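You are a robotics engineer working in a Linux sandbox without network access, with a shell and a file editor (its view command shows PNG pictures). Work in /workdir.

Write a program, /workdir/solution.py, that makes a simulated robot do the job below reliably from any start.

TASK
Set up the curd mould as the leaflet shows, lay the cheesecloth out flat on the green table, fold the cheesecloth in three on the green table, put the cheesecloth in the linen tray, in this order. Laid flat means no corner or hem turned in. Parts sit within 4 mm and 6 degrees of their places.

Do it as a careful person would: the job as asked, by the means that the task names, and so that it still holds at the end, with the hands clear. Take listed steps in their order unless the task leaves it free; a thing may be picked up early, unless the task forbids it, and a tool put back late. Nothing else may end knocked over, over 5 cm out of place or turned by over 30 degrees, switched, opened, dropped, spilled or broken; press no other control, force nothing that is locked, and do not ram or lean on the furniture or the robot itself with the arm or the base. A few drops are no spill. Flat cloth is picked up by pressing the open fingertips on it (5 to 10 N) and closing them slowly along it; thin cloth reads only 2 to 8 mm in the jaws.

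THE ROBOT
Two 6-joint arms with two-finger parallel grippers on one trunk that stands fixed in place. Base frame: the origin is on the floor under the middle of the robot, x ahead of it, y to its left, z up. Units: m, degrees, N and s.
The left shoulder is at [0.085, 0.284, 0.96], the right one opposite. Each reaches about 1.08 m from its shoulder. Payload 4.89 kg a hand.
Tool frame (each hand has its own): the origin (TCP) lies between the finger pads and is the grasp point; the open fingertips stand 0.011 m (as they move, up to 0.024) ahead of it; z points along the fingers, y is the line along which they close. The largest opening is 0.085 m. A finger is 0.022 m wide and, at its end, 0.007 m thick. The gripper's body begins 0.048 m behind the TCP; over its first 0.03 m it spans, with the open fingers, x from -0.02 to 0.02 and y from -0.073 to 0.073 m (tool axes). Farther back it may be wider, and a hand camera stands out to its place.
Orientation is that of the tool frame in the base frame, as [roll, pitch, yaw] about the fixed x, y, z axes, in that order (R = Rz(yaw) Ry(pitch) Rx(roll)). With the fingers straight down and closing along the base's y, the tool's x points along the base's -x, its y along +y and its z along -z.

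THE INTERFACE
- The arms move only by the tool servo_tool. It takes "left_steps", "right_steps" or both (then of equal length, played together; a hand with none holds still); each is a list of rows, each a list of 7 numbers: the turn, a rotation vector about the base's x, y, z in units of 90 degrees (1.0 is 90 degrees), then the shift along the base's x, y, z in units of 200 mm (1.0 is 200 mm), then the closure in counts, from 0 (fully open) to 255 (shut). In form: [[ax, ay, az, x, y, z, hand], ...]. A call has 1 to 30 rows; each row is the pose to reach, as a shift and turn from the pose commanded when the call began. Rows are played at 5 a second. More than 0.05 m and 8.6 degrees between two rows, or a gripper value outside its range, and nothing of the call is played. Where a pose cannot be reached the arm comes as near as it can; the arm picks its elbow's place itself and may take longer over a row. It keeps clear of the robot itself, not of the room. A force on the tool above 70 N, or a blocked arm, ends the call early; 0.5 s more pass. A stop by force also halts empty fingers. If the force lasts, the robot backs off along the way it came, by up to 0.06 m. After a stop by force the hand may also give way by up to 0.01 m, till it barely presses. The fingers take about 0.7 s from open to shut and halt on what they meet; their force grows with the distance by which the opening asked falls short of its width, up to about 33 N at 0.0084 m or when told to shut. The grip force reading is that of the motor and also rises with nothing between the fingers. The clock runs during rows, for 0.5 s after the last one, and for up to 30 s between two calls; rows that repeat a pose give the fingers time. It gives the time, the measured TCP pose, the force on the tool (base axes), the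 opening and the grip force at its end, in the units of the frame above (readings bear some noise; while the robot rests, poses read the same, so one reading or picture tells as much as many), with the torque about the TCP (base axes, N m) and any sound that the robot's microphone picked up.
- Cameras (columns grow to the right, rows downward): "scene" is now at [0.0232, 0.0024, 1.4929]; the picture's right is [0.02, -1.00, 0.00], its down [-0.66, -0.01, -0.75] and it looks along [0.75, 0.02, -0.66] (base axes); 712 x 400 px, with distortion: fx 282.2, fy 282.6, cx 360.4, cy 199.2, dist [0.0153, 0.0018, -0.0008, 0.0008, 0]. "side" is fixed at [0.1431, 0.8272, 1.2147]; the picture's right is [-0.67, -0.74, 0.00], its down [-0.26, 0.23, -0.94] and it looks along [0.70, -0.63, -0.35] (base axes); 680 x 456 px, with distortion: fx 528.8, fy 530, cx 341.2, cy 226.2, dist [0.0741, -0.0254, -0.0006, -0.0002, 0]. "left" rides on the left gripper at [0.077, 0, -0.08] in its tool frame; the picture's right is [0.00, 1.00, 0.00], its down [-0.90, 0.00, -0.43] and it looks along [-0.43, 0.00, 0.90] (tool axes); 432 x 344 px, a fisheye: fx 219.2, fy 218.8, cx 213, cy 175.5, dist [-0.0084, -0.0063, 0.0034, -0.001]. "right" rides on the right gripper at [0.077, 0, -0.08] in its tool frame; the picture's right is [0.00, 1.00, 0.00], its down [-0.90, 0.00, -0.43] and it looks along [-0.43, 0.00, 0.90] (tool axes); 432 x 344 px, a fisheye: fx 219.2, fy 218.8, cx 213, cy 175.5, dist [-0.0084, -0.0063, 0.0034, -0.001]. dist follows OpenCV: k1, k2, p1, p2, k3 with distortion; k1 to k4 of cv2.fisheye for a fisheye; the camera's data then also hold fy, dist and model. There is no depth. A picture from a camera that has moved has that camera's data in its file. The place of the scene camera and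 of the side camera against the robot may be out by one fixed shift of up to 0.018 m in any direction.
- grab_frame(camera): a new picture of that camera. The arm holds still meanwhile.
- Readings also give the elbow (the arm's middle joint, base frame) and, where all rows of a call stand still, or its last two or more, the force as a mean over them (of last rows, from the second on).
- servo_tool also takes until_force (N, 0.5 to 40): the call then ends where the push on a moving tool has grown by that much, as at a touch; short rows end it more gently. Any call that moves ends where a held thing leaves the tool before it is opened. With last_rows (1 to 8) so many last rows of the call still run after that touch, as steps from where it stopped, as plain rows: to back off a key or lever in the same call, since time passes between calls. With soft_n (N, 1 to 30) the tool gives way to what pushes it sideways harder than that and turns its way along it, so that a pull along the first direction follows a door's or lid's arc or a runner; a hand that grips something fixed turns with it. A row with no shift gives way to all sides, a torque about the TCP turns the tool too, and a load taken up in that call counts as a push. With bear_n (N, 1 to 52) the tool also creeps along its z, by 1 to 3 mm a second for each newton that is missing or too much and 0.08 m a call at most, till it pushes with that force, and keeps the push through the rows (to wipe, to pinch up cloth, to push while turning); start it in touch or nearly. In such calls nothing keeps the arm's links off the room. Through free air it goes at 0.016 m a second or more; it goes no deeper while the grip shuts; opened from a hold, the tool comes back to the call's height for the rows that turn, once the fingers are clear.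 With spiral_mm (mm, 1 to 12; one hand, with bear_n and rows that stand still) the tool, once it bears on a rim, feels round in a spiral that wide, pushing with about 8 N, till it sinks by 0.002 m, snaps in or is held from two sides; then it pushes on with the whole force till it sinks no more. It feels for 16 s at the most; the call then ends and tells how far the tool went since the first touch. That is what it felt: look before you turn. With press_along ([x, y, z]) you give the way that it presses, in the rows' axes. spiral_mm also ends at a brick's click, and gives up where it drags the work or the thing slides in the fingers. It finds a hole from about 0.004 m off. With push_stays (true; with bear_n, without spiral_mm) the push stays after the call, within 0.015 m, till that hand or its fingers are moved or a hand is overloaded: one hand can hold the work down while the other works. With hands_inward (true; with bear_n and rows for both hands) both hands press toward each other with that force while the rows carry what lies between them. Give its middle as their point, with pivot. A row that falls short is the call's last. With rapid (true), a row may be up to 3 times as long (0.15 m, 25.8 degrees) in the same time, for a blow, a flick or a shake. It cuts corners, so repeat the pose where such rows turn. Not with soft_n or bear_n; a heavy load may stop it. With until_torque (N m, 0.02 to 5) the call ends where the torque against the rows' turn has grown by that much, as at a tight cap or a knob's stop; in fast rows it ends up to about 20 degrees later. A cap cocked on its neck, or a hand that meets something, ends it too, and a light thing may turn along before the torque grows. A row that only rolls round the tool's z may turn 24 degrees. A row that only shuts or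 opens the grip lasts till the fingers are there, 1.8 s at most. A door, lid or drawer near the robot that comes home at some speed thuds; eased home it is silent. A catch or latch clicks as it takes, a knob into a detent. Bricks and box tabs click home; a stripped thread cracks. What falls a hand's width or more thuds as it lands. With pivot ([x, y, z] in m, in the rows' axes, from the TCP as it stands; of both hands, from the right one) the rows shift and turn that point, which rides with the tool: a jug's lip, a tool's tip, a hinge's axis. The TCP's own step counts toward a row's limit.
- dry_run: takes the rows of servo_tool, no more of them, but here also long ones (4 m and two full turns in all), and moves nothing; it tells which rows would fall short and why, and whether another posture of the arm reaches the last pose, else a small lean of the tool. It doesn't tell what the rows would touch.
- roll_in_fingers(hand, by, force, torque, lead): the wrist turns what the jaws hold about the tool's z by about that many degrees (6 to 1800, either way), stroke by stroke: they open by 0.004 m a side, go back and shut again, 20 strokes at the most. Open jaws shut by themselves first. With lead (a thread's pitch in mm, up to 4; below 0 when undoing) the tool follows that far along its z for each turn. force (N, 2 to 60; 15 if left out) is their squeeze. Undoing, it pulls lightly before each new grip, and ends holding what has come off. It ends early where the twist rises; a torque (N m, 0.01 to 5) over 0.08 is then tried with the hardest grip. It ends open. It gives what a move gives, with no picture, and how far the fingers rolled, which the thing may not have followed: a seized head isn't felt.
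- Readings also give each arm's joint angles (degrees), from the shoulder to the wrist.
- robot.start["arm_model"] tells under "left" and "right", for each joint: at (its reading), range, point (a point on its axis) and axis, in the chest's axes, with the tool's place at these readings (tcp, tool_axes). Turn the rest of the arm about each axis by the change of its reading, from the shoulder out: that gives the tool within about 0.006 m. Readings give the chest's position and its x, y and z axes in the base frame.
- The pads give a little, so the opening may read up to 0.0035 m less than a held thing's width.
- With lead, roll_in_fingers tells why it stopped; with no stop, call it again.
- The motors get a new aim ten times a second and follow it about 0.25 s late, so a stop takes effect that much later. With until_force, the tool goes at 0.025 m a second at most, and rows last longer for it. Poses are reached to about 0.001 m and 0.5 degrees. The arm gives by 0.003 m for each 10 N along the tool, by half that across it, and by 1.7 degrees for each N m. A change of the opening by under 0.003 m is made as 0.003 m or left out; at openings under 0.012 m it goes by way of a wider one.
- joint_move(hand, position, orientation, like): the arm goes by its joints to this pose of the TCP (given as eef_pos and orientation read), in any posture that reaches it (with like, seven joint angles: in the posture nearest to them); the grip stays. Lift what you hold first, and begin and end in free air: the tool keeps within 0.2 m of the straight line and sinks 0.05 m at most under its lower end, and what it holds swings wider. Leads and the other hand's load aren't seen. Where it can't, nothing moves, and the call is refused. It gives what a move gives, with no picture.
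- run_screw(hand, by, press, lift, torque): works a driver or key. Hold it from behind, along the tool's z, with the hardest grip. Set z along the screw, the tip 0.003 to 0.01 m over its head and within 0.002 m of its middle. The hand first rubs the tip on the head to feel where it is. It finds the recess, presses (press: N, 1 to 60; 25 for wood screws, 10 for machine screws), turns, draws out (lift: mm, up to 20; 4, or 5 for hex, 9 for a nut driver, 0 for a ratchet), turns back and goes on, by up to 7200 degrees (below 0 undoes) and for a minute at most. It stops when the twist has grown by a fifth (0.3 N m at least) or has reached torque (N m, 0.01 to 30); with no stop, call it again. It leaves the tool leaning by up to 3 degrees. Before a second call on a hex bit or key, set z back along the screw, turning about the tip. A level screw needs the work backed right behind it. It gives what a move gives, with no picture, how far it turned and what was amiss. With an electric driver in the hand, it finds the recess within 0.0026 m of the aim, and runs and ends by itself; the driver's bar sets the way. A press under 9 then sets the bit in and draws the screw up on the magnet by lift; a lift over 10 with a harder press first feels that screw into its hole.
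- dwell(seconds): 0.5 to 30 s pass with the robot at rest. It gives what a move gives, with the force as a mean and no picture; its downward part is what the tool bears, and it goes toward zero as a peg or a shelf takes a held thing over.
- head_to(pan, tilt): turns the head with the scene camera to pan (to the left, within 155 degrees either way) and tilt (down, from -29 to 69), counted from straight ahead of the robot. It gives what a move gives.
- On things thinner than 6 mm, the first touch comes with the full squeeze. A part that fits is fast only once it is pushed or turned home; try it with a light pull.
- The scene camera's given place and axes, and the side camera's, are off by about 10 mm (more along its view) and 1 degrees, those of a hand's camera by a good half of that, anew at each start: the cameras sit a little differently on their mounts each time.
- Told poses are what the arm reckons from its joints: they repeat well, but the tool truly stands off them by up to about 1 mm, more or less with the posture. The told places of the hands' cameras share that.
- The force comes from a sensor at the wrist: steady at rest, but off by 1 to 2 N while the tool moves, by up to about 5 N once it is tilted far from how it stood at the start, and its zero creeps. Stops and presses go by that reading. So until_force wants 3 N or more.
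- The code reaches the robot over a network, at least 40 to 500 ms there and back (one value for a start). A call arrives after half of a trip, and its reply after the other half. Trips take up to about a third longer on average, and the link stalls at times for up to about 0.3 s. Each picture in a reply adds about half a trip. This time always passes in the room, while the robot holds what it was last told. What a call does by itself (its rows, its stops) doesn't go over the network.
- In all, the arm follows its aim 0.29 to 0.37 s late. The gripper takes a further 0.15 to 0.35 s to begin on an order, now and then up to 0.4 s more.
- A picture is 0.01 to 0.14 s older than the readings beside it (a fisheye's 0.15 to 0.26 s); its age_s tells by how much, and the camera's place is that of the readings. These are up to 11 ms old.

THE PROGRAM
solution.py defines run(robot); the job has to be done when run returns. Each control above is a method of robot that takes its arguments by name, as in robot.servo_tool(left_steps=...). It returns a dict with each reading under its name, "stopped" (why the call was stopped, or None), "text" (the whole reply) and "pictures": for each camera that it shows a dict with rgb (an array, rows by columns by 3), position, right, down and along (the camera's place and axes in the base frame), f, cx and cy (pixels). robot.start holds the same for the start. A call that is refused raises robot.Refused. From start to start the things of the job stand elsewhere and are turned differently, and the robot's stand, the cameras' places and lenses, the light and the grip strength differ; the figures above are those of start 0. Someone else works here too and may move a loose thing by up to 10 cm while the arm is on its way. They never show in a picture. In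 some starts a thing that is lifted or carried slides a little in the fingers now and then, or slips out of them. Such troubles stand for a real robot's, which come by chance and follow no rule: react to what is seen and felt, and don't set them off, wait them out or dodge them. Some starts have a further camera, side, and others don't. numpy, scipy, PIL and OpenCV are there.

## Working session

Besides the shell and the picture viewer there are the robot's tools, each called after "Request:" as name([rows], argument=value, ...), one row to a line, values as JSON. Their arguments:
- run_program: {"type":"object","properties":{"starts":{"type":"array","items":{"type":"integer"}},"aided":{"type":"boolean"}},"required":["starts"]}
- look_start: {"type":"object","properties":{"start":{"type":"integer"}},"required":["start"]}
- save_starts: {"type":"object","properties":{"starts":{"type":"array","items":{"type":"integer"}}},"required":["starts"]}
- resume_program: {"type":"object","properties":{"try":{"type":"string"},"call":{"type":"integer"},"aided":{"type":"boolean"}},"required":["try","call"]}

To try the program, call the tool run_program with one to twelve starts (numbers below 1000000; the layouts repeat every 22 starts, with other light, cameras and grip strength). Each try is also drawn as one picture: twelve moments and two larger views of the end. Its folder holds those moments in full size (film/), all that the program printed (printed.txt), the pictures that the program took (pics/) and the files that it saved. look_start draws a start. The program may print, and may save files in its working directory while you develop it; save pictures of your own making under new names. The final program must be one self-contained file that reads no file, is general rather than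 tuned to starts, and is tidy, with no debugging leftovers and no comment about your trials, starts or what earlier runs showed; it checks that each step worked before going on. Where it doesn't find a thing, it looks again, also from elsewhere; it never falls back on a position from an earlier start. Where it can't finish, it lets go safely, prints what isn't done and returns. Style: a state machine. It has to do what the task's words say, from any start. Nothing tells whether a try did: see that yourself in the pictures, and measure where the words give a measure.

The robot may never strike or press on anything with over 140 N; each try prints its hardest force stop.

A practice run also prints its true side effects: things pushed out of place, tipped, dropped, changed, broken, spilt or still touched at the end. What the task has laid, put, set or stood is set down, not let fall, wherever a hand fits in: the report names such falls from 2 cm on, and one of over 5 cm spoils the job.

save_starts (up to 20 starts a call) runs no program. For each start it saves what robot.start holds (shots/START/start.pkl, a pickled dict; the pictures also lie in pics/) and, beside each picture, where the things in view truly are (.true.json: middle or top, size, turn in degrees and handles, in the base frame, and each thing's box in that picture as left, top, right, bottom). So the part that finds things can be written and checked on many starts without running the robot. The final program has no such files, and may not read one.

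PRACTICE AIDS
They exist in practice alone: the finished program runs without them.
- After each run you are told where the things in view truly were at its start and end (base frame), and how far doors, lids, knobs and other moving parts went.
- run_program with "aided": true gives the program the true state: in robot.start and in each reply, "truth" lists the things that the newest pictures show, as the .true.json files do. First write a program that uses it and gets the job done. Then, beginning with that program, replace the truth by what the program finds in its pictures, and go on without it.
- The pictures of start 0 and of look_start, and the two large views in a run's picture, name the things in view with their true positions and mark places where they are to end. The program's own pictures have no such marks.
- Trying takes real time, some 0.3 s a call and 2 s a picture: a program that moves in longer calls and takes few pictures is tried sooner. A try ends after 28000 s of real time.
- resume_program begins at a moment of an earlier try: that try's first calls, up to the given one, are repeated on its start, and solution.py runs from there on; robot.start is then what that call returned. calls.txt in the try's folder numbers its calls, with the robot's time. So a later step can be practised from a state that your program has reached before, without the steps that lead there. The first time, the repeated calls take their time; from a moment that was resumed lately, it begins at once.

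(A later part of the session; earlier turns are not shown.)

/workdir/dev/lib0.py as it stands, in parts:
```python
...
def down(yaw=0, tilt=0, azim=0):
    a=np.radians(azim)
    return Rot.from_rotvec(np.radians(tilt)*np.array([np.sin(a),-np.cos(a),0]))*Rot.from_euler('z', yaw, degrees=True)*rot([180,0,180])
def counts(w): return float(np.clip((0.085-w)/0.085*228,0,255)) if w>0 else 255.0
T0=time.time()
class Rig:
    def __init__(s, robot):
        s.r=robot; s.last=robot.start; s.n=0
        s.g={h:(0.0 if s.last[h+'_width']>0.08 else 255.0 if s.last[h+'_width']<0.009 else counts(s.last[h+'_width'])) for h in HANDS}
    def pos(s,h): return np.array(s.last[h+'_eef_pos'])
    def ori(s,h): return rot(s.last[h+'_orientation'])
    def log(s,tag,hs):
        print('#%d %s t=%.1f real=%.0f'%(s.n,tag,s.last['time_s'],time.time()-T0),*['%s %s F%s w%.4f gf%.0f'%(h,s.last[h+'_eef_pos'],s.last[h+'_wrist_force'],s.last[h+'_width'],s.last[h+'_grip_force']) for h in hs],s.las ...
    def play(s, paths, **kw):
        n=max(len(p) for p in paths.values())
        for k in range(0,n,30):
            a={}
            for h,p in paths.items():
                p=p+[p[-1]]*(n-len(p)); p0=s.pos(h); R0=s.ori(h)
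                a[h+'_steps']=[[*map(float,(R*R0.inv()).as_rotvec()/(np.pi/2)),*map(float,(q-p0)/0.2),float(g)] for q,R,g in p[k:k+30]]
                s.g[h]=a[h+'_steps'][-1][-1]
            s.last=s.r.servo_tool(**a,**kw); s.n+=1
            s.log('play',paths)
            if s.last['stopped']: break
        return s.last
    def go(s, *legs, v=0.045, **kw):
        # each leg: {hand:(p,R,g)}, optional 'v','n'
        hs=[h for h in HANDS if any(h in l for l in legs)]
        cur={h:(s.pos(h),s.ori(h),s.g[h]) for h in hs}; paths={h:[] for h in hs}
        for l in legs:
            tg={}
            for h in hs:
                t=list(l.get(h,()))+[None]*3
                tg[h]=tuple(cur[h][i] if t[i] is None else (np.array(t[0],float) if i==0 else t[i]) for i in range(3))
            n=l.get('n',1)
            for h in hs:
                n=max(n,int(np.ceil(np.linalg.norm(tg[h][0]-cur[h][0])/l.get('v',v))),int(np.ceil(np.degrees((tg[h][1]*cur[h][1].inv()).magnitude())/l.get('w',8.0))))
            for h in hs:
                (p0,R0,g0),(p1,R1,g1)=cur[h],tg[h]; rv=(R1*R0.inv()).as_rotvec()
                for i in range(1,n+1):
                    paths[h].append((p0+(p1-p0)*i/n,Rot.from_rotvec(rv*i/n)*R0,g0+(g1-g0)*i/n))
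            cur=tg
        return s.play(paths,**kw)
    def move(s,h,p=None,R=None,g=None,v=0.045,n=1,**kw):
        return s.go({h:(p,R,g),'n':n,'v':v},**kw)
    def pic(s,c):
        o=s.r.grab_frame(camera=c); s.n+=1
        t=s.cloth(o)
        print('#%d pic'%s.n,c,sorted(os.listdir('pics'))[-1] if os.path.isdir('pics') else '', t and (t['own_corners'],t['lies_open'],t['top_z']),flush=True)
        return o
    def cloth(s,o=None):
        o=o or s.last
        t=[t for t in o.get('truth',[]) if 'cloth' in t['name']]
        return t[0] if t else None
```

Request:
run_program(starts=[0,1,4,5], aided=true)

```text
start 0: the program ran to its end; ended at 17 s after 13 calls; force stops 0; side effects: yd cheese cloth is still touched; picture: runs/003_start0/film.png
truly, at the start (base frame, m): draining board middle [0.731, 0.243, 0.753], turned 31.0 degrees; white curd mould middle [0.887, 0.454, 0.769], turned -78.0 degrees; wooden follower middle [0.749, 0.444, 0.762], turned -129.0 degrees; cheesecloth middle [0.844, 0.016, 0.759], its own corners [[0.807, -0.012, 0.741], [0.858, -0.083, 0.742], [0.817, 0.095, 0.758], [0.823, 0.095, 0.741]], 19% lying open; green table top [0.875, 0.05, 0.74], turned -90.0 degrees; cheese tray top [0.825, -0.3, 0.746], turned -90.0 degrees; linen tray middle [0.825, -0.3, 0.755], turned -90.0 degrees; leaflet middle [1.064, 0.48, 0.873], turned -90.0 degrees
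truly, at the end (base frame, m): draining board middle [0.731, 0.243, 0.753], turned 31.0 degrees; white curd mould middle [0.887, 0.454, 0.769], turned -78.0 degrees; wooden follower middle [0.749, 0.444, 0.762], turned -129.0 degrees; cheesecloth middle [0.736, -0.071, 0.971], its own corners [[0.783, -0.119, 0.93], [0.746, -0.088, 1.165], [0.793, -0.125, 0.882], [0.722, -0.03, 0.772]], 16% lying open; green table top [0.875, 0.05, 0.74], turned -90.0 degrees; cheese tray top [0.825, -0.3, 0.746], turned -90.0 degrees
0.4, 0.6] w0.0853 gf0 right [0.8563, -0.0707, 0.8997] F[0.1, 0.3, 0.1] w0.0445 gf0 
#2 pic right 002_right.png ([[0.807, -0.012, 0.741], [0.858, -0.083, 0.742], [0.817, 0.095, 0.758], [0.823, 0.095, 0.741]], 0.19, 0.798)
#3 play t=4.1 real=13 right [0.8558, -0.0711, 0.7719] F[-0.4, 0.1, 0.6] w0.0445 gf0 
#4 play t=5.6 real=20 right [0.8563, -0.0708, 0.7634] F[0.0, -0.1, 1.3] w0.0445 gf0 stopped in row 4 (right hand): the force on the tool changed by as much as was asked; the commanded pose now lies on the row's line, as far along as the tool got
#5 pic right 006_right.png ([[0.807, -0.012, 0.741], [0.864, -0.082, 0.741], [0.838, 0.107, 0.749], [0.823, 0.095, 0.741]], 0.2, 0.788)
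#6 play t=9.2 real=43 right [0.8572, -0.071, 0.7654] F[-1.3, -0.2, 7.2] w0.0015 gf34 
time_s: 9.2
left_eef_pos: [0.5498, 0.4496, 1.0799]
left_orientation: [180.0, 0.0, 180.0]
left_wrist_force: [0.5, -0.3, -0.2]
left_mean force: [0.24, -0.02, 0.03]
left_moment: [0.04, 0.07, -0.01]
left_width: 0.0853
left_grip_force: 0.1
left_joint angles: [-19.3, -2.0, 0.0, 101.2, 99.2, 90.0, -19.3]
left_elbow: [0.048, 0.408, 1.3851]
right_eef_pos: [0.8572, -0.071, 0.7654]
right_orientation: [179.9, 0.1, -179.9]
right_wrist_force: [-1.3, -0.2, 7.2]
right_mean force: [-0.74, 0.64, 7.27]
right_moment: [-0.01, 0.01, 0.04]
right_width: 0.0015
right_grip_force: 33.6
right_joint angles: [14.8, 66.0, 0.0, 42.8, 108.9, 89.9, 14.7]
right_elbow: [0.434, -0.3142, 1.1329]
right joints allow a turn about the tool's z of: [160.0, -190.0]
chest position: [-0.0001, 0.0001, 0.9602]
chest axes: [[1.0, 0.0, 0.0002], [0.0, 1.0, 0.0], [-0.0002, 0.0, 1.0]]
head pan, tilt: [1.3, 41.1]
#7 pic right 008_right.png ([[0.808, -0.012, 0.741], [0.86, -0.076, 0.74], [0.837, 0.107, 0.75], [0.823, 0.095, 0.741]], 0.2, 0.79)
#8 play t=12.3 real=61 right [0.7538, -0.0719, 1.195] F[0.0, 0.3, 0.1] w0.0015 gf32 
#9 pic side 011_side.png ([[0.782, -0.127, 0.932], [0.745, -0.088, 1.165], [0.811, -0.097, 0.883], [0.722, -0.006, 0.774]], 0.17, 1.183)
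#10 pic scene 012_scene.png ([[0.79, -0.112, 0.931], [0.745, -0.088, 1.165], [0.785, -0.115, 0.88], [0.723, -0.042, 0.773]], 0.15, 1.183)
#11 pic right 013_right.png ([[0.781, -0.127, 0.93], [0.745, -0.088, 1.165], [0.788, -0.131, 0.883], [0.711, -0.044, 0.771]], 0.16, 1.183)
#12 play t=16.8 real=81 left [0.7564, 0.1787, 0.9997] F[5.3, 0.3, -6.0] w0.0853 gf0 
#13 pic left 015_left.png ([[0.783, -0.119, 0.93], [0.746, -0.088, 1.165], [0.793, -0.125, 0.882], [0.721, -0.031, 0.772]], 0.16, 1.183)

start 1: the program ran to its end; ended at 22 s after 13 calls; force stops 0; side effects: yd cheese cloth is still touched; picture: runs/003_start1/film.png
truly, at the start (base frame, m): draining board middle [0.782, 0.137, 0.753], turned 11.0 degrees; white curd mould middle [0.85, 0.415, 0.769], turned -65.0 degrees; wooden follower middle [0.67, 0.398, 0.762], turned -133.0 degrees; cheesecloth middle [0.842, -0.098, 0.765], its own corners [[0.838, -0.041, 0.744], [0.825, -0.167, 0.742], [0.78, -0.096, 0.745], [0.864, -0.019, 0.741]], 17% lying open; cheese tray top [0.825, -0.45, 0.746], turned -90.0 degrees
truly, at the end (base frame, m): draining board middle [0.782, 0.137, 0.753], turned 11.0 degrees; white curd mould middle [0.85, 0.415, 0.769], turned -65.0 degrees; wooden follower middle [0.67, 0.398, 0.762], turned -133.0 degrees; cheesecloth middle [0.755, -0.139, 1.061], its own corners [[0.732, -0.129, 0.885], [0.783, -0.178, 1.018], [0.727, -0.194, 1.094], [0.725, -0.082, 0.956]], 12% lying open; green table top [0.875, -0.1, 0.74], turned -90.0 degrees; cheese tray top [0.825, -0.45, 0.746], turned -90.0 degrees; leaflet middle [1.034, 0.28, 0.873], turned -89.0 degrees
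0.2] w0.0851 gf0 right [0.8278, -0.1547, 0.9001] F[-0.4, 0.5, -0.2] w0.0448 gf0 
#2 pic right 002_right.png ([[0.838, -0.041, 0.744], [0.825, -0.167, 0.742], [0.78, -0.096, 0.745], [0.864, -0.019, 0.741]], 0.17, 0.817)
#3 play t=4.3 real=13 right [0.8284, -0.1557, 0.7725] F[-0.7, 0.0, 2.0] w0.0448 gf0 
#4 play t=5.9 real=24 right [0.828, -0.1554, 0.7661] F[-0.6, -0.8, 3.2] w0.0451 gf0 stopped in row 4 (right hand): the force on the tool changed by as much as was asked; the commanded pose now lies on the row's line, as far along as the tool got
#5 pic right 006_right.png ([[0.834, -0.037, 0.742], [0.824, -0.166, 0.74], [0.775, -0.081, 0.741], [0.859, -0.02, 0.741]], 0.17, 0.787)
#6 play t=13.5 real=78 right [0.8283, -0.1563, 0.7677] F[-2.2, -0.4, 7.0] w0.0038 gf5 
time_s: 13.5
left_eef_pos: [0.5497, 0.4502, 1.0801]
left_orientation: [-179.9, 0.0, 180.0]
left_wrist_force: [0.1, 0.1, 0.4]
left_mean force: [0.08, -0.05, 0.25]
left_moment: [0.0, 0.02, 0.04]
left_width: 0.0851
left_grip_force: 0.1
left_joint angles: [-19.4, -2.0, 0.0, 101.2, 99.1, 90.0, -19.4]
left_elbow: [0.0482, 0.4081, 1.3852]
right_eef_pos: [0.8283, -0.1563, 0.7677]
right_orientation: [-179.8, 0.3, 180.0]
right_wrist_force: [-2.2, -0.4, 7.0]
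right_mean force: [-1.85, -0.04, 7.12]
right_moment: [0.0, -0.12, -0.05]
right_width: 0.0038
right_grip_force: 5.1
right_joint angles: [9.5, 56.6, 0.0, 61.5, 118.3, 90.2, 9.5]
right_elbow: [0.409, -0.3541, 1.194]
right joints allow a turn about the tool's z of: [160.0, -180.0]
chest position: [-0.0001, 0.0, 0.96]
chest axes: [[1.0, 0.0, 0.0002], [0.0, 1.0, 0.0], [-0.0002, 0.0, 1.0]]
head pan, tilt: [-7.7, 44.5]
#7 pic right 009_right.png ([[0.825, -0.04, 0.744], [0.83, -0.174, 0.74], [0.781, -0.09, 0.754], [0.845, -0.024, 0.741]], 0.17, 0.787)
#8 play t=16.7 real=107 right [0.7269, -0.1546, 1.198] F[-0.7, -0.5, -0.3] w0.0024 gf30 
#9 pic side 011_side.png ([[0.76, -0.153, 0.887], [0.781, -0.19, 1.02], [0.731, -0.195, 1.094], [0.715, -0.09, 0.958]], 0.15, 1.191)
#10 pic scene 012_scene.png ([[0.756, -0.117, 0.888], [0.776, -0.185, 1.017], [0.729, -0.196, 1.096], [0.711, -0.09, 0.956]], 0.13, 1.191)
#11 pic right 013_right.png ([[0.752, -0.127, 0.886], [0.781, -0.185, 1.018], [0.73, -0.196, 1.095], [0.717, -0.09, 0.955]], 0.13, 1.191)
#12 play t=21.5 real=130 left [0.7273, 0.0942, 1.0003] F[-0.4, 1.5, -4.3] w0.0851 gf0 
#13 pic left 015_left.png ([[0.732, -0.129, 0.886], [0.784, -0.178, 1.018], [0.727, -0.194, 1.094], [0.725, -0.083, 0.956]], 0.12, 1.191)

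start 4: the program ran to its end; ended at 16 s after 13 calls; force stops 0; side effects: yd cheese cloth is still touched; picture: runs/003_start4/film.png
truly, at the start (base frame, m): draining board middle [0.828, 0.323, 0.753], turned -127.0 degrees; white curd mould middle [0.892, 0.504, 0.769], turned 167.0 degrees; wooden follower middle [0.745, 0.538, 0.762], turned 129.0 degrees; cheesecloth middle [0.856, 0.017, 0.767], its own corners [[0.807, 0.03, 0.741], [0.848, -0.06, 0.742], [0.791, -0.009, 0.766], [0.813, 0.089, 0.742]], 19% lying open; green table top [0.875, 0.05, 0.74], turned -90.0 degrees; cheese tray top [0.825, -0.3, 0.746], turned -90.0 degrees; linen tray middle [0.825, -0.3, 0.755], turned -90.0 degrees
truly, at the end (base frame, m): draining board middle [0.828, 0.323, 0.753], turned -127.0 degrees; white curd mould middle [0.892, 0.504, 0.769], turned 167.0 degrees; wooden follower middle [0.745, 0.538, 0.762], turned 129.0 degrees; cheesecloth middle [0.79, -0.053, 1.027], its own corners [[0.795, -0.034, 0.853], [0.754, -0.105, 0.998], [0.684, -0.049, 1.12], [0.866, -0.024, 0.906]], 15% lying open; green table top [0.875, 0.05, 0.74], turned -90.0 degrees; cheese tray top [0.825, -0.3, 0.746], turned -90.0 degrees
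 w0.0853 gf0 right [0.8491, -0.0482, 0.8997] F[0.3, -0.1, -0.6] w0.0448 gf0 
#2 pic right 002_right.png ([[0.807, 0.03, 0.741], [0.848, -0.06, 0.742], [0.791, -0.009, 0.766], [0.813, 0.089, 0.742]], 0.19, 0.815)
#3 play t=3.8 real=14 right [0.8488, -0.0482, 0.7723] F[0.0, -0.1, 0.9] w0.0448 gf0 
#4 play t=5.2 real=20 right [0.8495, -0.0477, 0.7657] F[-0.8, -0.5, 2.2] w0.0452 gf0 stopped in row 4 (right hand): the force on the tool changed by as much as was asked; the commanded pose now lies on the row's line, as far along as the tool got
#5 pic right 006_right.png ([[0.806, 0.029, 0.741], [0.85, -0.059, 0.741], [0.782, -0.014, 0.755], [0.818, 0.091, 0.744]], 0.2, 0.793)
#6 play t=8.9 real=47 right [0.8496, -0.0477, 0.7675] F[0.3, -1.1, 6.9] w0.0016 gf29 
time_s: 8.9
left_eef_pos: [0.5496, 0.45, 1.0801]
left_orientation: [180.0, -0.1, -180.0]
left_wrist_force: [-0.4, 0.0, -0.3]
left_mean force: [-0.29, 0.0, -0.24]
left_moment: [0.01, -0.06, -0.02]
left_width: 0.0853
left_grip_force: 0.1
left_joint angles: [-19.3, -1.9, 0.0, 101.1, 99.1, 90.0, -19.3]
left_elbow: [0.049, 0.4091, 1.3849]
right_eef_pos: [0.8496, -0.0477, 0.7675]
right_orientation: [179.9, 0.2, -179.8]
right_wrist_force: [0.3, -1.1, 6.9]
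right_mean force: [0.13, 0.46, 7.0]
right_moment: [0.04, -0.09, -0.03]
right_width: 0.0016
right_grip_force: 28.9
right_joint angles: [16.4, 66.4, 0.0, 41.7, 108.2, 90.0, 16.2]
right_elbow: [0.432, -0.3028, 1.1298]
right joints allow a turn about the tool's z of: [150.0, -190.0]
chest position: [-0.0003, -0.0, 0.9599]
chest axes: [[1.0, 0.0, 0.0002], [0.0, 1.0, 0.0], [-0.0002, 0.0, 1.0]]
head pan, tilt: [5.9, 44.7]
#7 pic right 008_right.png ([[0.806, 0.026, 0.743], [0.851, -0.073, 0.741], [0.781, -0.035, 0.758], [0.82, 0.084, 0.742]], 0.19, 0.792)
#8 play t=11.9 real=67 right [0.7495, -0.0487, 1.1844] F[-0.2, -0.1, -0.3] w0.0016 gf29 
#9 pic side 011_side.png ([[0.796, -0.039, 0.854], [0.753, -0.103, 0.998], [0.684, -0.048, 1.121], [0.864, -0.029, 0.905]], 0.14, 1.181)
#10 pic scene 012_scene.png ([[0.797, -0.03, 0.854], [0.754, -0.105, 0.999], [0.685, -0.051, 1.12], [0.868, -0.021, 0.907]], 0.15, 1.181)
#11 pic right 013_right.png ([[0.796, -0.025, 0.854], [0.755, -0.105, 0.998], [0.684, -0.049, 1.12], [0.869, -0.014, 0.909]], 0.15, 1.181)
#12 play t=16.1 real=87 left [0.7492, 0.2011, 0.9997] F[-1.6, -2.8, -3.2] w0.0853 gf0 
#13 pic left 015_left.png ([[0.795, -0.034, 0.853], [0.754, -0.105, 0.998], [0.684, -0.049, 1.12], [0.865, -0.024, 0.906]], 0.15, 1.181)

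start 5: the program ran to its end; ended at 16 s after 13 calls; force stops 0; side effects: yd cheese cloth is still touched; picture: runs/003_start5/film.png
truly, at the start (base frame, m): draining board middle [0.855, 0.275, 0.753], turned -90.0 degrees; white curd mould middle [0.823, 0.419, 0.769], turned 2.0 degrees; wooden follower middle [0.686, 0.178, 0.762], turned 131.0 degrees; cheesecloth middle [0.798, 0.008, 0.762], its own corners [[0.741, 0.0, 0.746], [0.82, -0.087, 0.741], [0.773, 0.079, 0.784], [0.753, 0.078, 0.741]], 22% lying open; green table top [0.875, 0.0, 0.74], turned -90.0 degrees; cheese tray top [0.825, -0.35, 0.746], turned -90.0 degrees
truly, at the end (base frame, m): draining board middle [0.855, 0.275, 0.753], turned -90.0 degrees; white curd mould middle [0.823, 0.419, 0.769], turned 2.0 degrees; wooden follower middle [0.686, 0.178, 0.762], turned 131.0 degrees; cheesecloth middle [0.694, -0.081, 0.964], its own corners [[0.745, -0.058, 0.916], [0.723, -0.075, 1.188], [0.746, -0.105, 0.877], [0.644, -0.089, 0.764]], 16% lying open; green table top [0.875, 0.0, 0.74], turned -90.0 degrees; cheese tray top [0.825, -0.35, 0.746], turned -90.0 degrees; leaflet middle [1.042, 0.414, 0.873], turned -89.0 degrees
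 -0.4, -0.2] w0.0853 gf0 right [0.8176, -0.0751, 0.8996] F[0.4, 0.3, -0.2] w0.0451 gf0 
#2 pic right 002_right.png ([[0.741, 0.0, 0.746], [0.82, -0.087, 0.741], [0.773, 0.079, 0.784], [0.753, 0.078, 0.741]], 0.22, 0.801)
#3 play t=4.0 real=11 right [0.8171, -0.0749, 0.7719] F[0.2, -0.3, 0.5] w0.0451 gf0 
#4 play t=5.5 real=20 right [0.8175, -0.0755, 0.7635] F[-0.2, -0.3, 0.8] w0.0451 gf0 stopped in row 4 (right hand): the force on the tool changed by as much as was asked; the commanded pose now lies on the row's line, as far along as the tool got
#5 pic right 006_right.png ([[0.741, -0.001, 0.748], [0.828, -0.08, 0.744], [0.78, 0.078, 0.788], [0.753, 0.078, 0.741]], 0.22, 0.796)
#6 play t=8.5 real=37 right [0.8176, -0.0755, 0.7657] F[-0.3, 0.1, 7.4] w0.0016 gf21 
time_s: 8.5
left_eef_pos: [0.5496, 0.4501, 1.0803]
left_orientation: [-180.0, 0.0, -180.0]
left_wrist_force: [0.2, 0.4, 0.1]
left_mean force: [0.14, 0.12, 0.01]
left_moment: [-0.05, 0.04, 0.0]
left_width: 0.0853
left_grip_force: 0.0
left_joint angles: [-19.3, -2.0, 0.0, 101.2, 99.2, 90.0, -19.4]
left_elbow: [0.0479, 0.4081, 1.385]
right_eef_pos: [0.8176, -0.0755, 0.7657]
right_orientation: [179.7, 0.1, 180.0]
right_wrist_force: [-0.3, 0.1, 7.4]
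right_mean force: [-0.23, 0.51, 7.54]
right_moment: [0.05, 0.05, 0.0]
right_width: 0.0016
right_grip_force: 20.8
right_joint angles: [15.1, 59.6, 0.0, 55.8, 115.5, 89.7, 15.1]
right_elbow: [0.4122, -0.318, 1.175]
right joints allow a turn about the tool's z of: [160.0, -190.0]
chest position: [-0.0003, 0.0, 0.96]
chest axes: [[1.0, 0.0, 0.0002], [0.0, 1.0, 0.0], [-0.0002, 0.0, 1.0]]
head pan, tilt: [-2.9, 43.8]
#7 pic right 008_right.png ([[0.741, -0.001, 0.747], [0.824, -0.075, 0.758], [0.812, 0.105, 0.758], [0.753, 0.078, 0.741]], 0.23, 0.795)
#8 play t=11.6 real=55 right [0.7163, -0.0757, 1.1961] F[0.4, 0.1, -0.3] w0.0016 gf21 
#9 pic side 011_side.png ([[0.761, -0.101, 0.921], [0.723, -0.075, 1.189], [0.724, -0.131, 0.88], [0.618, -0.041, 0.77]], 0.18, 1.189)
#10 pic scene 012_scene.png ([[0.758, -0.075, 0.919], [0.723, -0.075, 1.188], [0.743, -0.117, 0.879], [0.628, -0.06, 0.767]], 0.16, 1.188)
#11 pic right 013_right.png ([[0.746, -0.055, 0.916], [0.723, -0.075, 1.188], [0.751, -0.095, 0.877], [0.655, -0.091, 0.762]], 0.16, 1.188)
#12 play t=15.8 real=75 left [0.7178, 0.1745, 1.0003] F[0.9, -1.0, -1.2] w0.0853 gf0 
#13 pic left 015_left.png ([[0.742, -0.052, 0.916], [0.723, -0.075, 1.188], [0.749, -0.098, 0.877], [0.645, -0.092, 0.764]], 0.16, 1.188)
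```

```bash
cd /workdir; ls runs; for r in runs/00[3-9]*; do echo $r; grep '^#' $r/printed.txt | cut -c1-250; done
```

```text
002_start0
003_start0
003_start1
003_start4
003_start5
runs/003_start0
#1 play t=2.5 real=6 left [0.5501, 0.4494, 1.0801] F[0.5, -0.4, 0.6] w0.0853 gf0 right [0.8563, -0.0707, 0.8997] F[0.1, 0.3, 0.1] w0.0445 gf0 
#2 pic right 002_right.png ([[0.807, -0.012, 0.741], [0.858, -0.083, 0.742], [0.817, 0.095, 0.758], [0.823, 0.095, 0.741]], 0.19, 0.798)
#3 play t=4.1 real=13 right [0.8558, -0.0711, 0.7719] F[-0.4, 0.1, 0.6] w0.0445 gf0 
#4 play t=5.6 real=20 right [0.8563, -0.0708, 0.7634] F[0.0, -0.1, 1.3] w0.0445 gf0 stopped in row 4 (right hand): the force on the tool changed by as much as was asked; the commanded pose now lies on the row's line, as far along as the tool got
#5 pic right 006_right.png ([[0.807, -0.012, 0.741], [0.864, -0.082, 0.741], [0.838, 0.107, 0.749], [0.823, 0.095, 0.741]], 0.2, 0.788)
#6 play t=9.2 real=43 right [0.8572, -0.071, 0.7654] F[-1.3, -0.2, 7.2] w0.0015 gf34 
#7 pic right 008_right.png ([[0.808, -0.012, 0.741], [0.86, -0.076, 0.74], [0.837, 0.107, 0.75], [0.823, 0.095, 0.741]], 0.2, 0.79)
#8 play t=12.3 real=61 right [0.7538, -0.0719, 1.195] F[0.0, 0.3, 0.1] w0.0015 gf32 
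#9 pic side 011_side.png ([[0.782, -0.127, 0.932], [0.745, -0.088, 1.165], [0.811, -0.097, 0.883], [0.722, -0.006, 0.774]], 0.17, 1.183)
#10 pic scene 012_scene.png ([[0.79, -0.112, 0.931], [0.745, -0.088, 1.165], [0.785, -0.115, 0.88], [0.723, -0.042, 0.773]], 0.15, 1.183)
#11 pic right 013_right.png ([[0.781, -0.127, 0.93], [0.745, -0.088, 1.165], [0.788, -0.131, 0.883], [0.711, -0.044, 0.771]], 0.16, 1.183)
#12 play t=16.8 real=81 left [0.7564, 0.1787, 0.9997] F[5.3, 0.3, -6.0] w0.0853 gf0 
#13 pic left 015_left.png ([[0.783, -0.119, 0.93], [0.746, -0.088, 1.165], [0.793, -0.125, 0.882], [0.721, -0.031, 0.772]], 0.16, 1.183)
runs/003_start1
#1 play t=2.4 real=5 left [0.5497, 0.4505, 1.0802] F[0.0, -0.6, -0.2] w0.0851 gf0 right [0.8278, -0.1547, 0.9001] F[-0.4, 0.5, -0.2] w0.0448 gf0 
#2 pic right 002_right.png ([[0.838, -0.041, 0.744], [0.825, -0.167, 0.742], [0.78, -0.096, 0.745], [0.864, -0.019, 0.741]], 0.17, 0.817)
#3 play t=4.3 real=13 right [0.8284, -0.1557, 0.7725] F[-0.7, 0.0, 2.0] w0.0448 gf0 
#4 play t=5.9 real=24 right [0.828, -0.1554, 0.7661] F[-0.6, -0.8, 3.2] w0.0451 gf0 stopped in row 4 (right hand): the force on the tool changed by as much as was asked; the commanded pose now lies on the row's line, as far along as the tool got
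#5 pic right 006_right.png ([[0.834, -0.037, 0.742], [0.824, -0.166, 0.74], [0.775, -0.081, 0.741], [0.859, -0.02, 0.741]], 0.17, 0.787)
#6 play t=13.5 real=78 right [0.8283, -0.1563, 0.7677] F[-2.2, -0.4, 7.0] w0.0038 gf5 
#7 pic right 009_right.png ([[0.825, -0.04, 0.744], [0.83, -0.174, 0.74], [0.781, -0.09, 0.754], [0.845, -0.024, 0.741]], 0.17, 0.787)
#8 play t=16.7 real=107 right [0.7269, -0.1546, 1.198] F[-0.7, -0.5, -0.3] w0.0024 gf30 
#9 pic side 011_side.png ([[0.76, -0.153, 0.887], [0.781, -0.19, 1.02], [0.731, -0.195, 1.094], [0.715, -0.09, 0.958]], 0.15, 1.191)
#10 pic scene 012_scene.png ([[0.756, -0.117, 0.888], [0.776, -0.185, 1.017], [0.729, -0.196, 1.096], [0.711, -0.09, 0.956]], 0.13, 1.191)
#11 pic right 013_right.png ([[0.752, -0.127, 0.886], [0.781, -0.185, 1.018], [0.73, -0.196, 1.095], [0.717, -0.09, 0.955]], 0.13, 1.191)
#12 play t=21.5 real=130 left [0.7273, 0.0942, 1.0003] F[-0.4, 1.5, -4.3] w0.0851 gf0 
#13 pic left 015_left.png ([[0.732, -0.129, 0.886], [0.784, -0.178, 1.018], [0.727, -0.194, 1.094], [0.725, -0.083, 0.956]], 0.12, 1.191)
runs/003_start4
#1 play t=2.2 real=5 left [0.5497, 0.4503, 1.0802] F[-0.2, 0.1, -0.6] w0.0853 gf0 right [0.8491, -0.0482, 0.8997] F[0.3, -0.1, -0.6] w0.0448 gf0 
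#2 pic right 002_right.png ([[0.807, 0.03, 0.741], [0.848, -0.06, 0.742], [0.791, -0.009, 0.766], [0.813, 0.089, 0.742]], 0.19, 0.815)
#3 play t=3.8 real=14 right [0.8488, -0.0482, 0.7723] F[0.0, -0.1, 0.9] w0.0448 gf0 
#4 play t=5.2 real=20 right [0.8495, -0.0477, 0.7657] F[-0.8, -0.5, 2.2] w0.0452 gf0 stopped in row 4 (right hand): the force on the tool changed by as much as was asked; the commanded pose now lies on the row's line, as far along as the tool got
#5 pic right 006_right.png ([[0.806, 0.029, 0.741], [0.85, -0.059, 0.741], [0.782, -0.014, 0.755], [0.818, 0.091, 0.744]], 0.2, 0.793)
#6 play t=8.9 real=47 right [0.8496, -0.0477, 0.7675] F[0.3, -1.1, 6.9] w0.0016 gf29 
#7 pic right 008_right.png ([[0.806, 0.026, 0.743], [0.851, -0.073, 0.741], [0.781, -0.035, 0.758], [0.82, 0.084, 0.742]], 0.19, 0.792)
#8 play t=11.9 real=67 right [0.7495, -0.0487, 1.1844] F[-0.2, -0.1, -0.3] w0.0016 gf29 
#9 pic side 011_side.png ([[0.796, -0.039, 0.854], [0.753, -0.103, 0.998], [0.684, -0.048, 1.121], [0.864, -0.029, 0.905]], 0.14, 1.181)
#10 pic scene 012_scene.png ([[0.797, -0.03, 0.854], [0.754, -0.105, 0.999], [0.685, -0.051, 1.12], [0.868, -0.021, 0.907]], 0.15, 1.181)
#11 pic right 013_right.png ([[0.796, -0.025, 0.854], [0.755, -0.105, 0.998], [0.684, -0.049, 1.12], [0.869, -0.014, 0.909]], 0.15, 1.181)
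#12 play t=16.1 real=87 left [0.7492, 0.2011, 0.9997] F[-1.6, -2.8, -3.2] w0.0853 gf0 
#13 pic left 015_left.png ([[0.795, -0.034, 0.853], [0.754, -0.105, 0.998], [0.684, -0.049, 1.12], [0.865, -0.024, 0.906]], 0.15, 1.181)
runs/003_start5
#1 play t=2.3 real=4 left [0.55, 0.4502, 1.08] F[0.6, -0.4, -0.2] w0.0853 gf0 right [0.8176, -0.0751, 0.8996] F[0.4, 0.3, -0.2] w0.0451 gf0 
#2 pic right 002_right.png ([[0.741, 0.0, 0.746], [0.82, -0.087, 0.741], [0.773, 0.079, 0.784], [0.753, 0.078, 0.741]], 0.22, 0.801)
#3 play t=4.0 real=11 right [0.8171, -0.0749, 0.7719] F[0.2, -0.3, 0.5] w0.0451 gf0 
#4 play t=5.5 real=20 right [0.8175, -0.0755, 0.7635] F[-0.2, -0.3, 0.8] w0.0451 gf0 stopped in row 4 (right hand): the force on the tool changed by as much as was asked; the commanded pose now lies on the row's line, as far along as the tool got
#5 pic right 006_right.png ([[0.741, -0.001, 0.748], [0.828, -0.08, 0.744], [0.78, 0.078, 0.788], [0.753, 0.078, 0.741]], 0.22, 0.796)
#6 play t=8.5 real=37 right [0.8176, -0.0755, 0.7657] F[-0.3, 0.1, 7.4] w0.0016 gf21 
#7 pic right 008_right.png ([[0.741, -0.001, 0.747], [0.824, -0.075, 0.758], [0.812, 0.105, 0.758], [0.753, 0.078, 0.741]], 0.23, 0.795)
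#8 play t=11.6 real=55 right [0.7163, -0.0757, 1.1961] F[0.4, 0.1, -0.3] w0.0016 gf21 
#9 pic side 011_side.png ([[0.761, -0.101, 0.921], [0.723, -0.075, 1.189], [0.724, -0.131, 0.88], [0.618, -0.041, 0.77]], 0.18, 1.189)
#10 pic scene 012_scene.png ([[0.758, -0.075, 0.919], [0.723, -0.075, 1.188], [0.743, -0.117, 0.879], [0.628, -0.06, 0.767]], 0.16, 1.188)
#11 pic right 013_right.png ([[0.746, -0.055, 0.916], [0.723, -0.075, 1.188], [0.751, -0.095, 0.877], [0.655, -0.091, 0.762]], 0.16, 1.188)
#12 play t=15.8 real=75 left [0.7178, 0.1745, 1.0003] F[0.9, -1.0, -1.2] w0.0853 gf0 
#13 pic left 015_left.png ([[0.742, -0.052, 0.916], [0.723, -0.075, 1.188], [0.749, -0.098, 0.877], [0.645, -0.092, 0.764]], 0.16, 1.188)
```

```bash
cd /workdir; stat -c '%n %w %y' runs/003*/printed.txt runs/003*/solution.py | cut -c1-110; python3 -c "
import cv2,numpy as np,glob
rows=[]
for s in [0,1,4,5]:
    p=f'runs/003_start{s}/pics/'
    fs=sorted(glob.glob(p+'*.png'))[4:]
    r=[]
    for f in fs:
        im=cv2.imread(f)
        if 'side' in f: im=im[:344,:] ; im=im[:,330:560] if s in(0,) else im[:,200:550]; im=cv2.resize(im,(230,344)) if im.shape[1]!=230 else im
        elif 'scene' in f: im=cv2.resize(im[60:232,310:425],(230,344),interpolation=cv2.INTER_CUBIC)
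        elif 'left' in f: im=im[:,100:330]
        else: im=im[:,100:330]
        r.append(im)
    rows.append(np.hstack(r))
cv2.imwrite('v/a.png',np.vstack(rows))
"
```

```text
runs/003_start0/printed.txt 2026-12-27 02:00:43.227911404 +0000 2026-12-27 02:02:09.923193003 +0000
runs/003_start1/printed.txt 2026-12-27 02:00:43.709088240 +0000 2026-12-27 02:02:58.603190817 +0000
runs/003_start4/printed.txt 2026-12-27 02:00:43.356481021 +0000 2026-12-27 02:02:15.543192750 +0000
runs/003_start5/printed.txt 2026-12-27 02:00:43.518191097 +0000 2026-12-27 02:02:03.147193307 +0000
runs/003_start0/solution.py 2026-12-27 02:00:42.403196933 +0000 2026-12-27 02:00:42.405088294 +0000
runs/003_start1/solution.py 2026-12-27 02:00:43.023196905 +0000 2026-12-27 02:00:43.024422789 +0000
runs/003_start4/solution.py 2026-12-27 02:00:42.723196919 +0000 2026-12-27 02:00:42.726056679 +0000
runs/003_start5/solution.py 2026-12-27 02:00:42.903196911 +0000 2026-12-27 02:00:42.905387156 +0000
```

View /workdir/v/a.png

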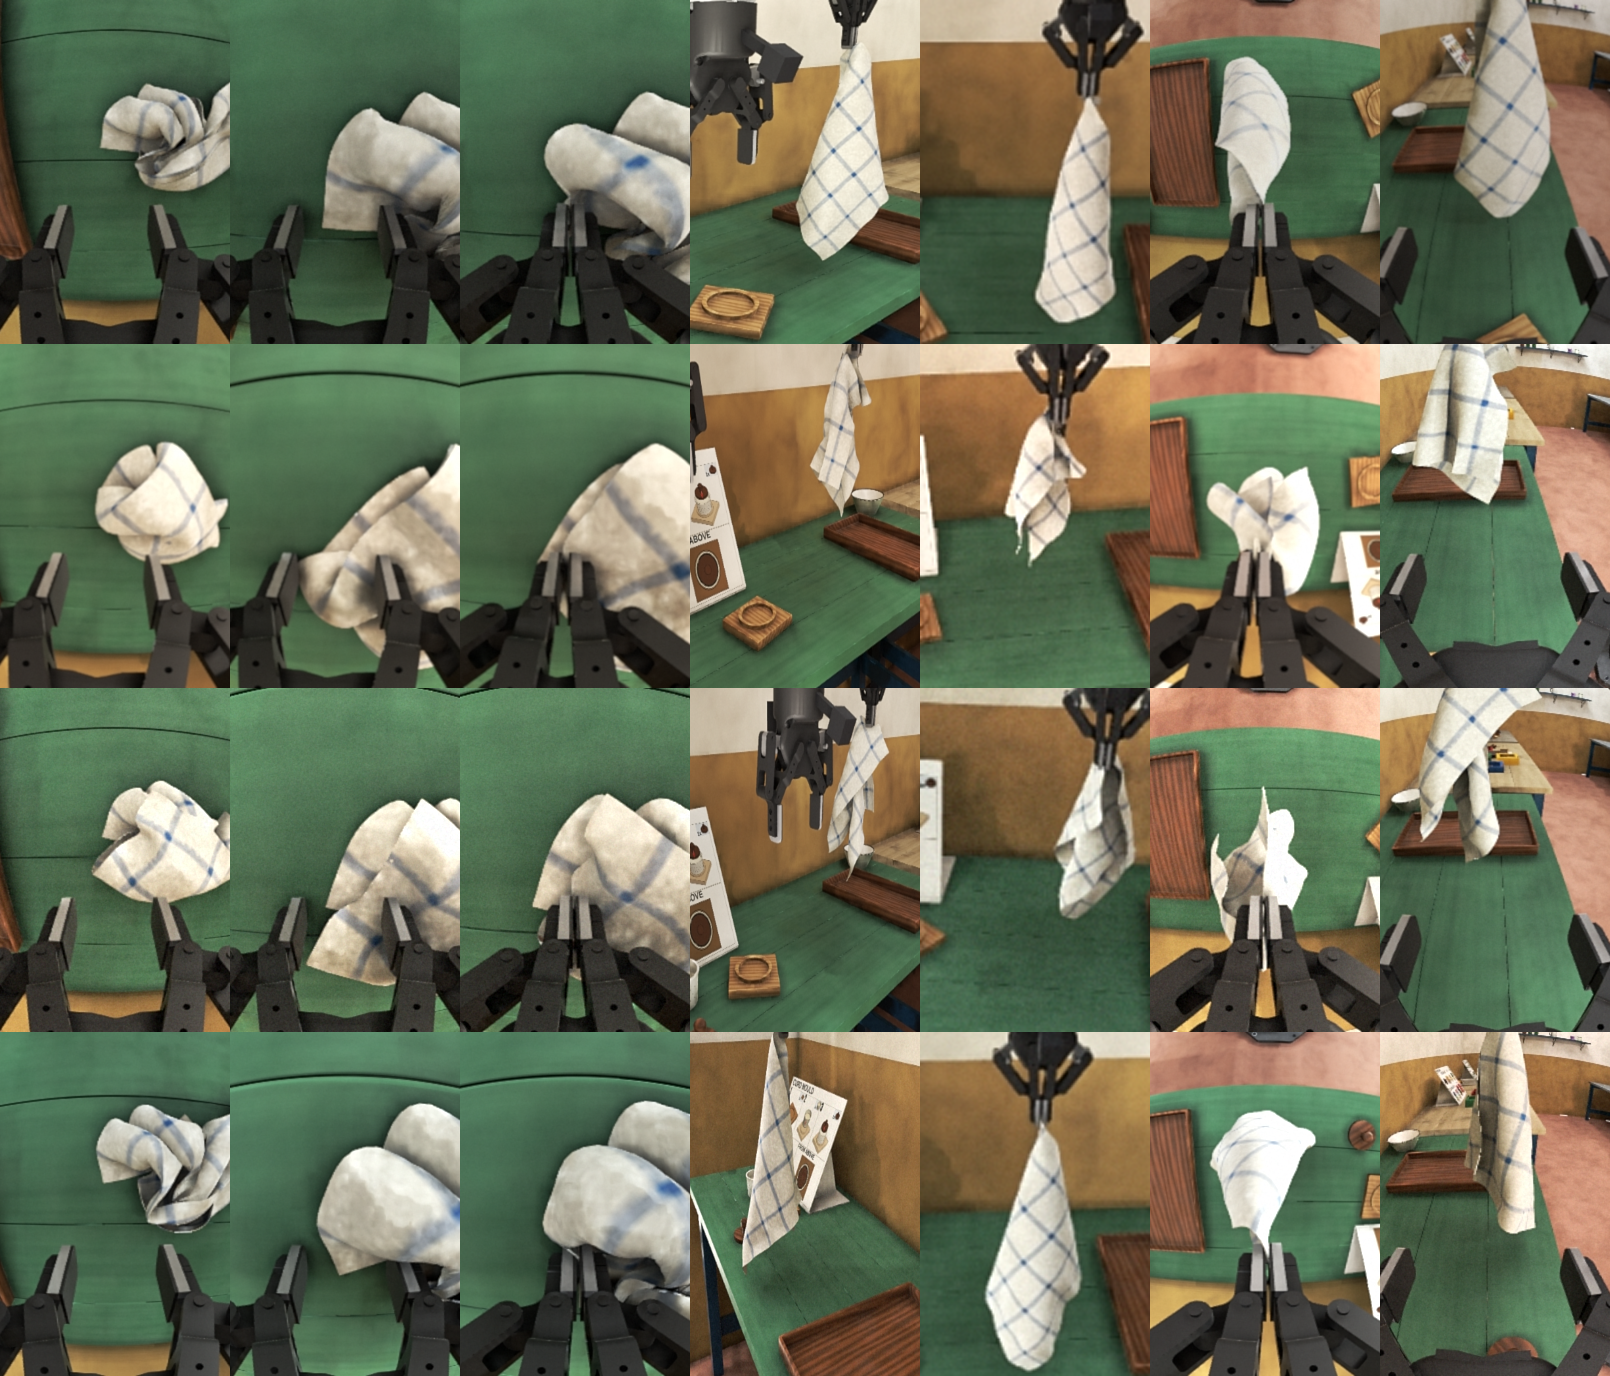

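```bash
cd /workdir; python3 - <<'EOF'
s=open('dev/lib0.py').read()
s=s.replace("T0=time.time()","""T0=time.time()
LOG=open('log.txt','w')
_print=print
def print(*a,**k):
    _print(*a,file=LOG,flush=True)
BASE={'left':np.array([0.06,0.42,0.96]),'right':np.array([0.06,-0.42,0.96])}
def stretch(h,p,R):
    z=R.as_matrix()[:,2]; w=np.array(p)-0.242*z-BASE[h]
    r=np.hypot(w[0],w[1]); a=np.arctan2(w[1],w[0])+(1 if h=='left' else -1)*np.arcsin(0.134/r)
    n=np.array([-np.sin(a),np.cos(a),0]); u=np.cross(z,n); u/=np.linalg.norm(u)
    w=w-n*(w@n)-0.1*u
    return np.linalg.norm(w)
def leaned(h,p,yaw):
    best=None
    for t in range(0,62,2):
        for sg in (1,-1):
            R=down(yaw)*Rot.from_euler('y',sg*t,degrees=True)
            d=stretch(h,p,R)
            if d<0.803: return R
            if best is None or d<best[0]: best=(d,R)
    return best[1]
def outward(h,p,yaw=0):
    d=np.array(p)-BASE[h]; az=np.degrees(np.arctan2(d[1],d[0]))
    for t in range(0,82,2):
        R=down(yaw,t,az)
        if stretch(h,p,R)<0.80: break
    return R
def tip_z(R,w=0.03):
    m=R.as_matrix()
    return 0.023*(-m[2,2])+0.011*abs(m[2,0])
OTHER={'left':'right','right':'left'}
SG={'left':1,'right':-1}
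def pinch(b,h,xy,yaw,w=0.035,look=False,z=0.74):
    R=leaned(h,[xy[0],xy[1],0.80],yaw); ax=R.as_matrix()[:,2]
    p=np.array([xy[0],xy[1],z])-ax*0.023; p[2]=z+tip_z(R)
    b.go({h:(p+[0,0,0.05],R,counts(w))},{h:(p+[0,0,0.008],),'v':0.03})
    b.move(h,p-[0,0,0.008],v=0.004,until_force=3)
    if look: b.pic(h)
    b.go({h:(None,None,255.),'n':2},bear_n=7,press_along=[0,0,-1])
    if look: b.pic(h)
""")
open('dev/lib0.py','w').write(s)
EOF
cat > dev/e3.py <<'EOF'
def run(robot):
    b=Rig(robot)
    start=int(os.getcwd().split('start')[-1])
    c=b.cloth(); oc=np.array(c['own_corners']); cen=np.array(c['centre'])
    ty=[t for t in robot.start['truth'] if t['name']=='cheese tray'][0]['top'][1]+0.35
    yc=ty-0.055
    k=oc[3] if np.linalg.norm(oc[3,:2]-cen[:2])>np.linalg.norm(oc[1,:2]-cen[:2])-0.01 else oc[1]
    d=cen[:2]-k[:2]; d/=np.linalg.norm(d)
    h='left' if k[1]>cen[1] else 'right'; o=OTHER[h]
    yaw=np.degrees(np.arctan2(d[1],d[0]))-90; yaw=(yaw+90)%180-90; yaw=np.clip(yaw,-30,30)
    p=k[:2]+d*0.004
    q=[p[0]-0.03,p[1],0.90]
    b.go({o:([0.55,0.45*SG[o],1.08],down()),h:(q,leaned(h,q,yaw))})
    b.pic(h)
    pinch(b,h,p,yaw,look=True)
    q=[0.72,yc,1.24]
    b.go({h:(b.pos(h)+[-0.02,0,0.05],)},{h:(q,outward(h,q))})
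    b.pic('scene')
    if start%2:
        q=[0.98,yc,0.79]
        b.go({h:([0.53,yc,1.22],down())},{h:([0.53,yc,0.95],)},{h:([0.60,yc,0.80],)},{h:(q,outward(h,q)),'v':0.035})
    else:
        q=[0.93,yc,1.2]
        b.go({h:(q,outward(h,q))},{h:(),'n':3},{h:([0.9,yc,1.12],outward(h,[0.9,yc,1.12]))},{h:([0.62,yc,0.82],down())},{h:([0.55,yc,0.80],down())})
    b.pic('scene'); b.pic(h)
    q=[0.80,yc+SG[o]*0.2,1.0]
    b.move(o,q,outward(o,q))
    b.pic(o)
EOF
cat dev/lib0.py dev/e3.py > solution.py
```

```text
(no output)
```

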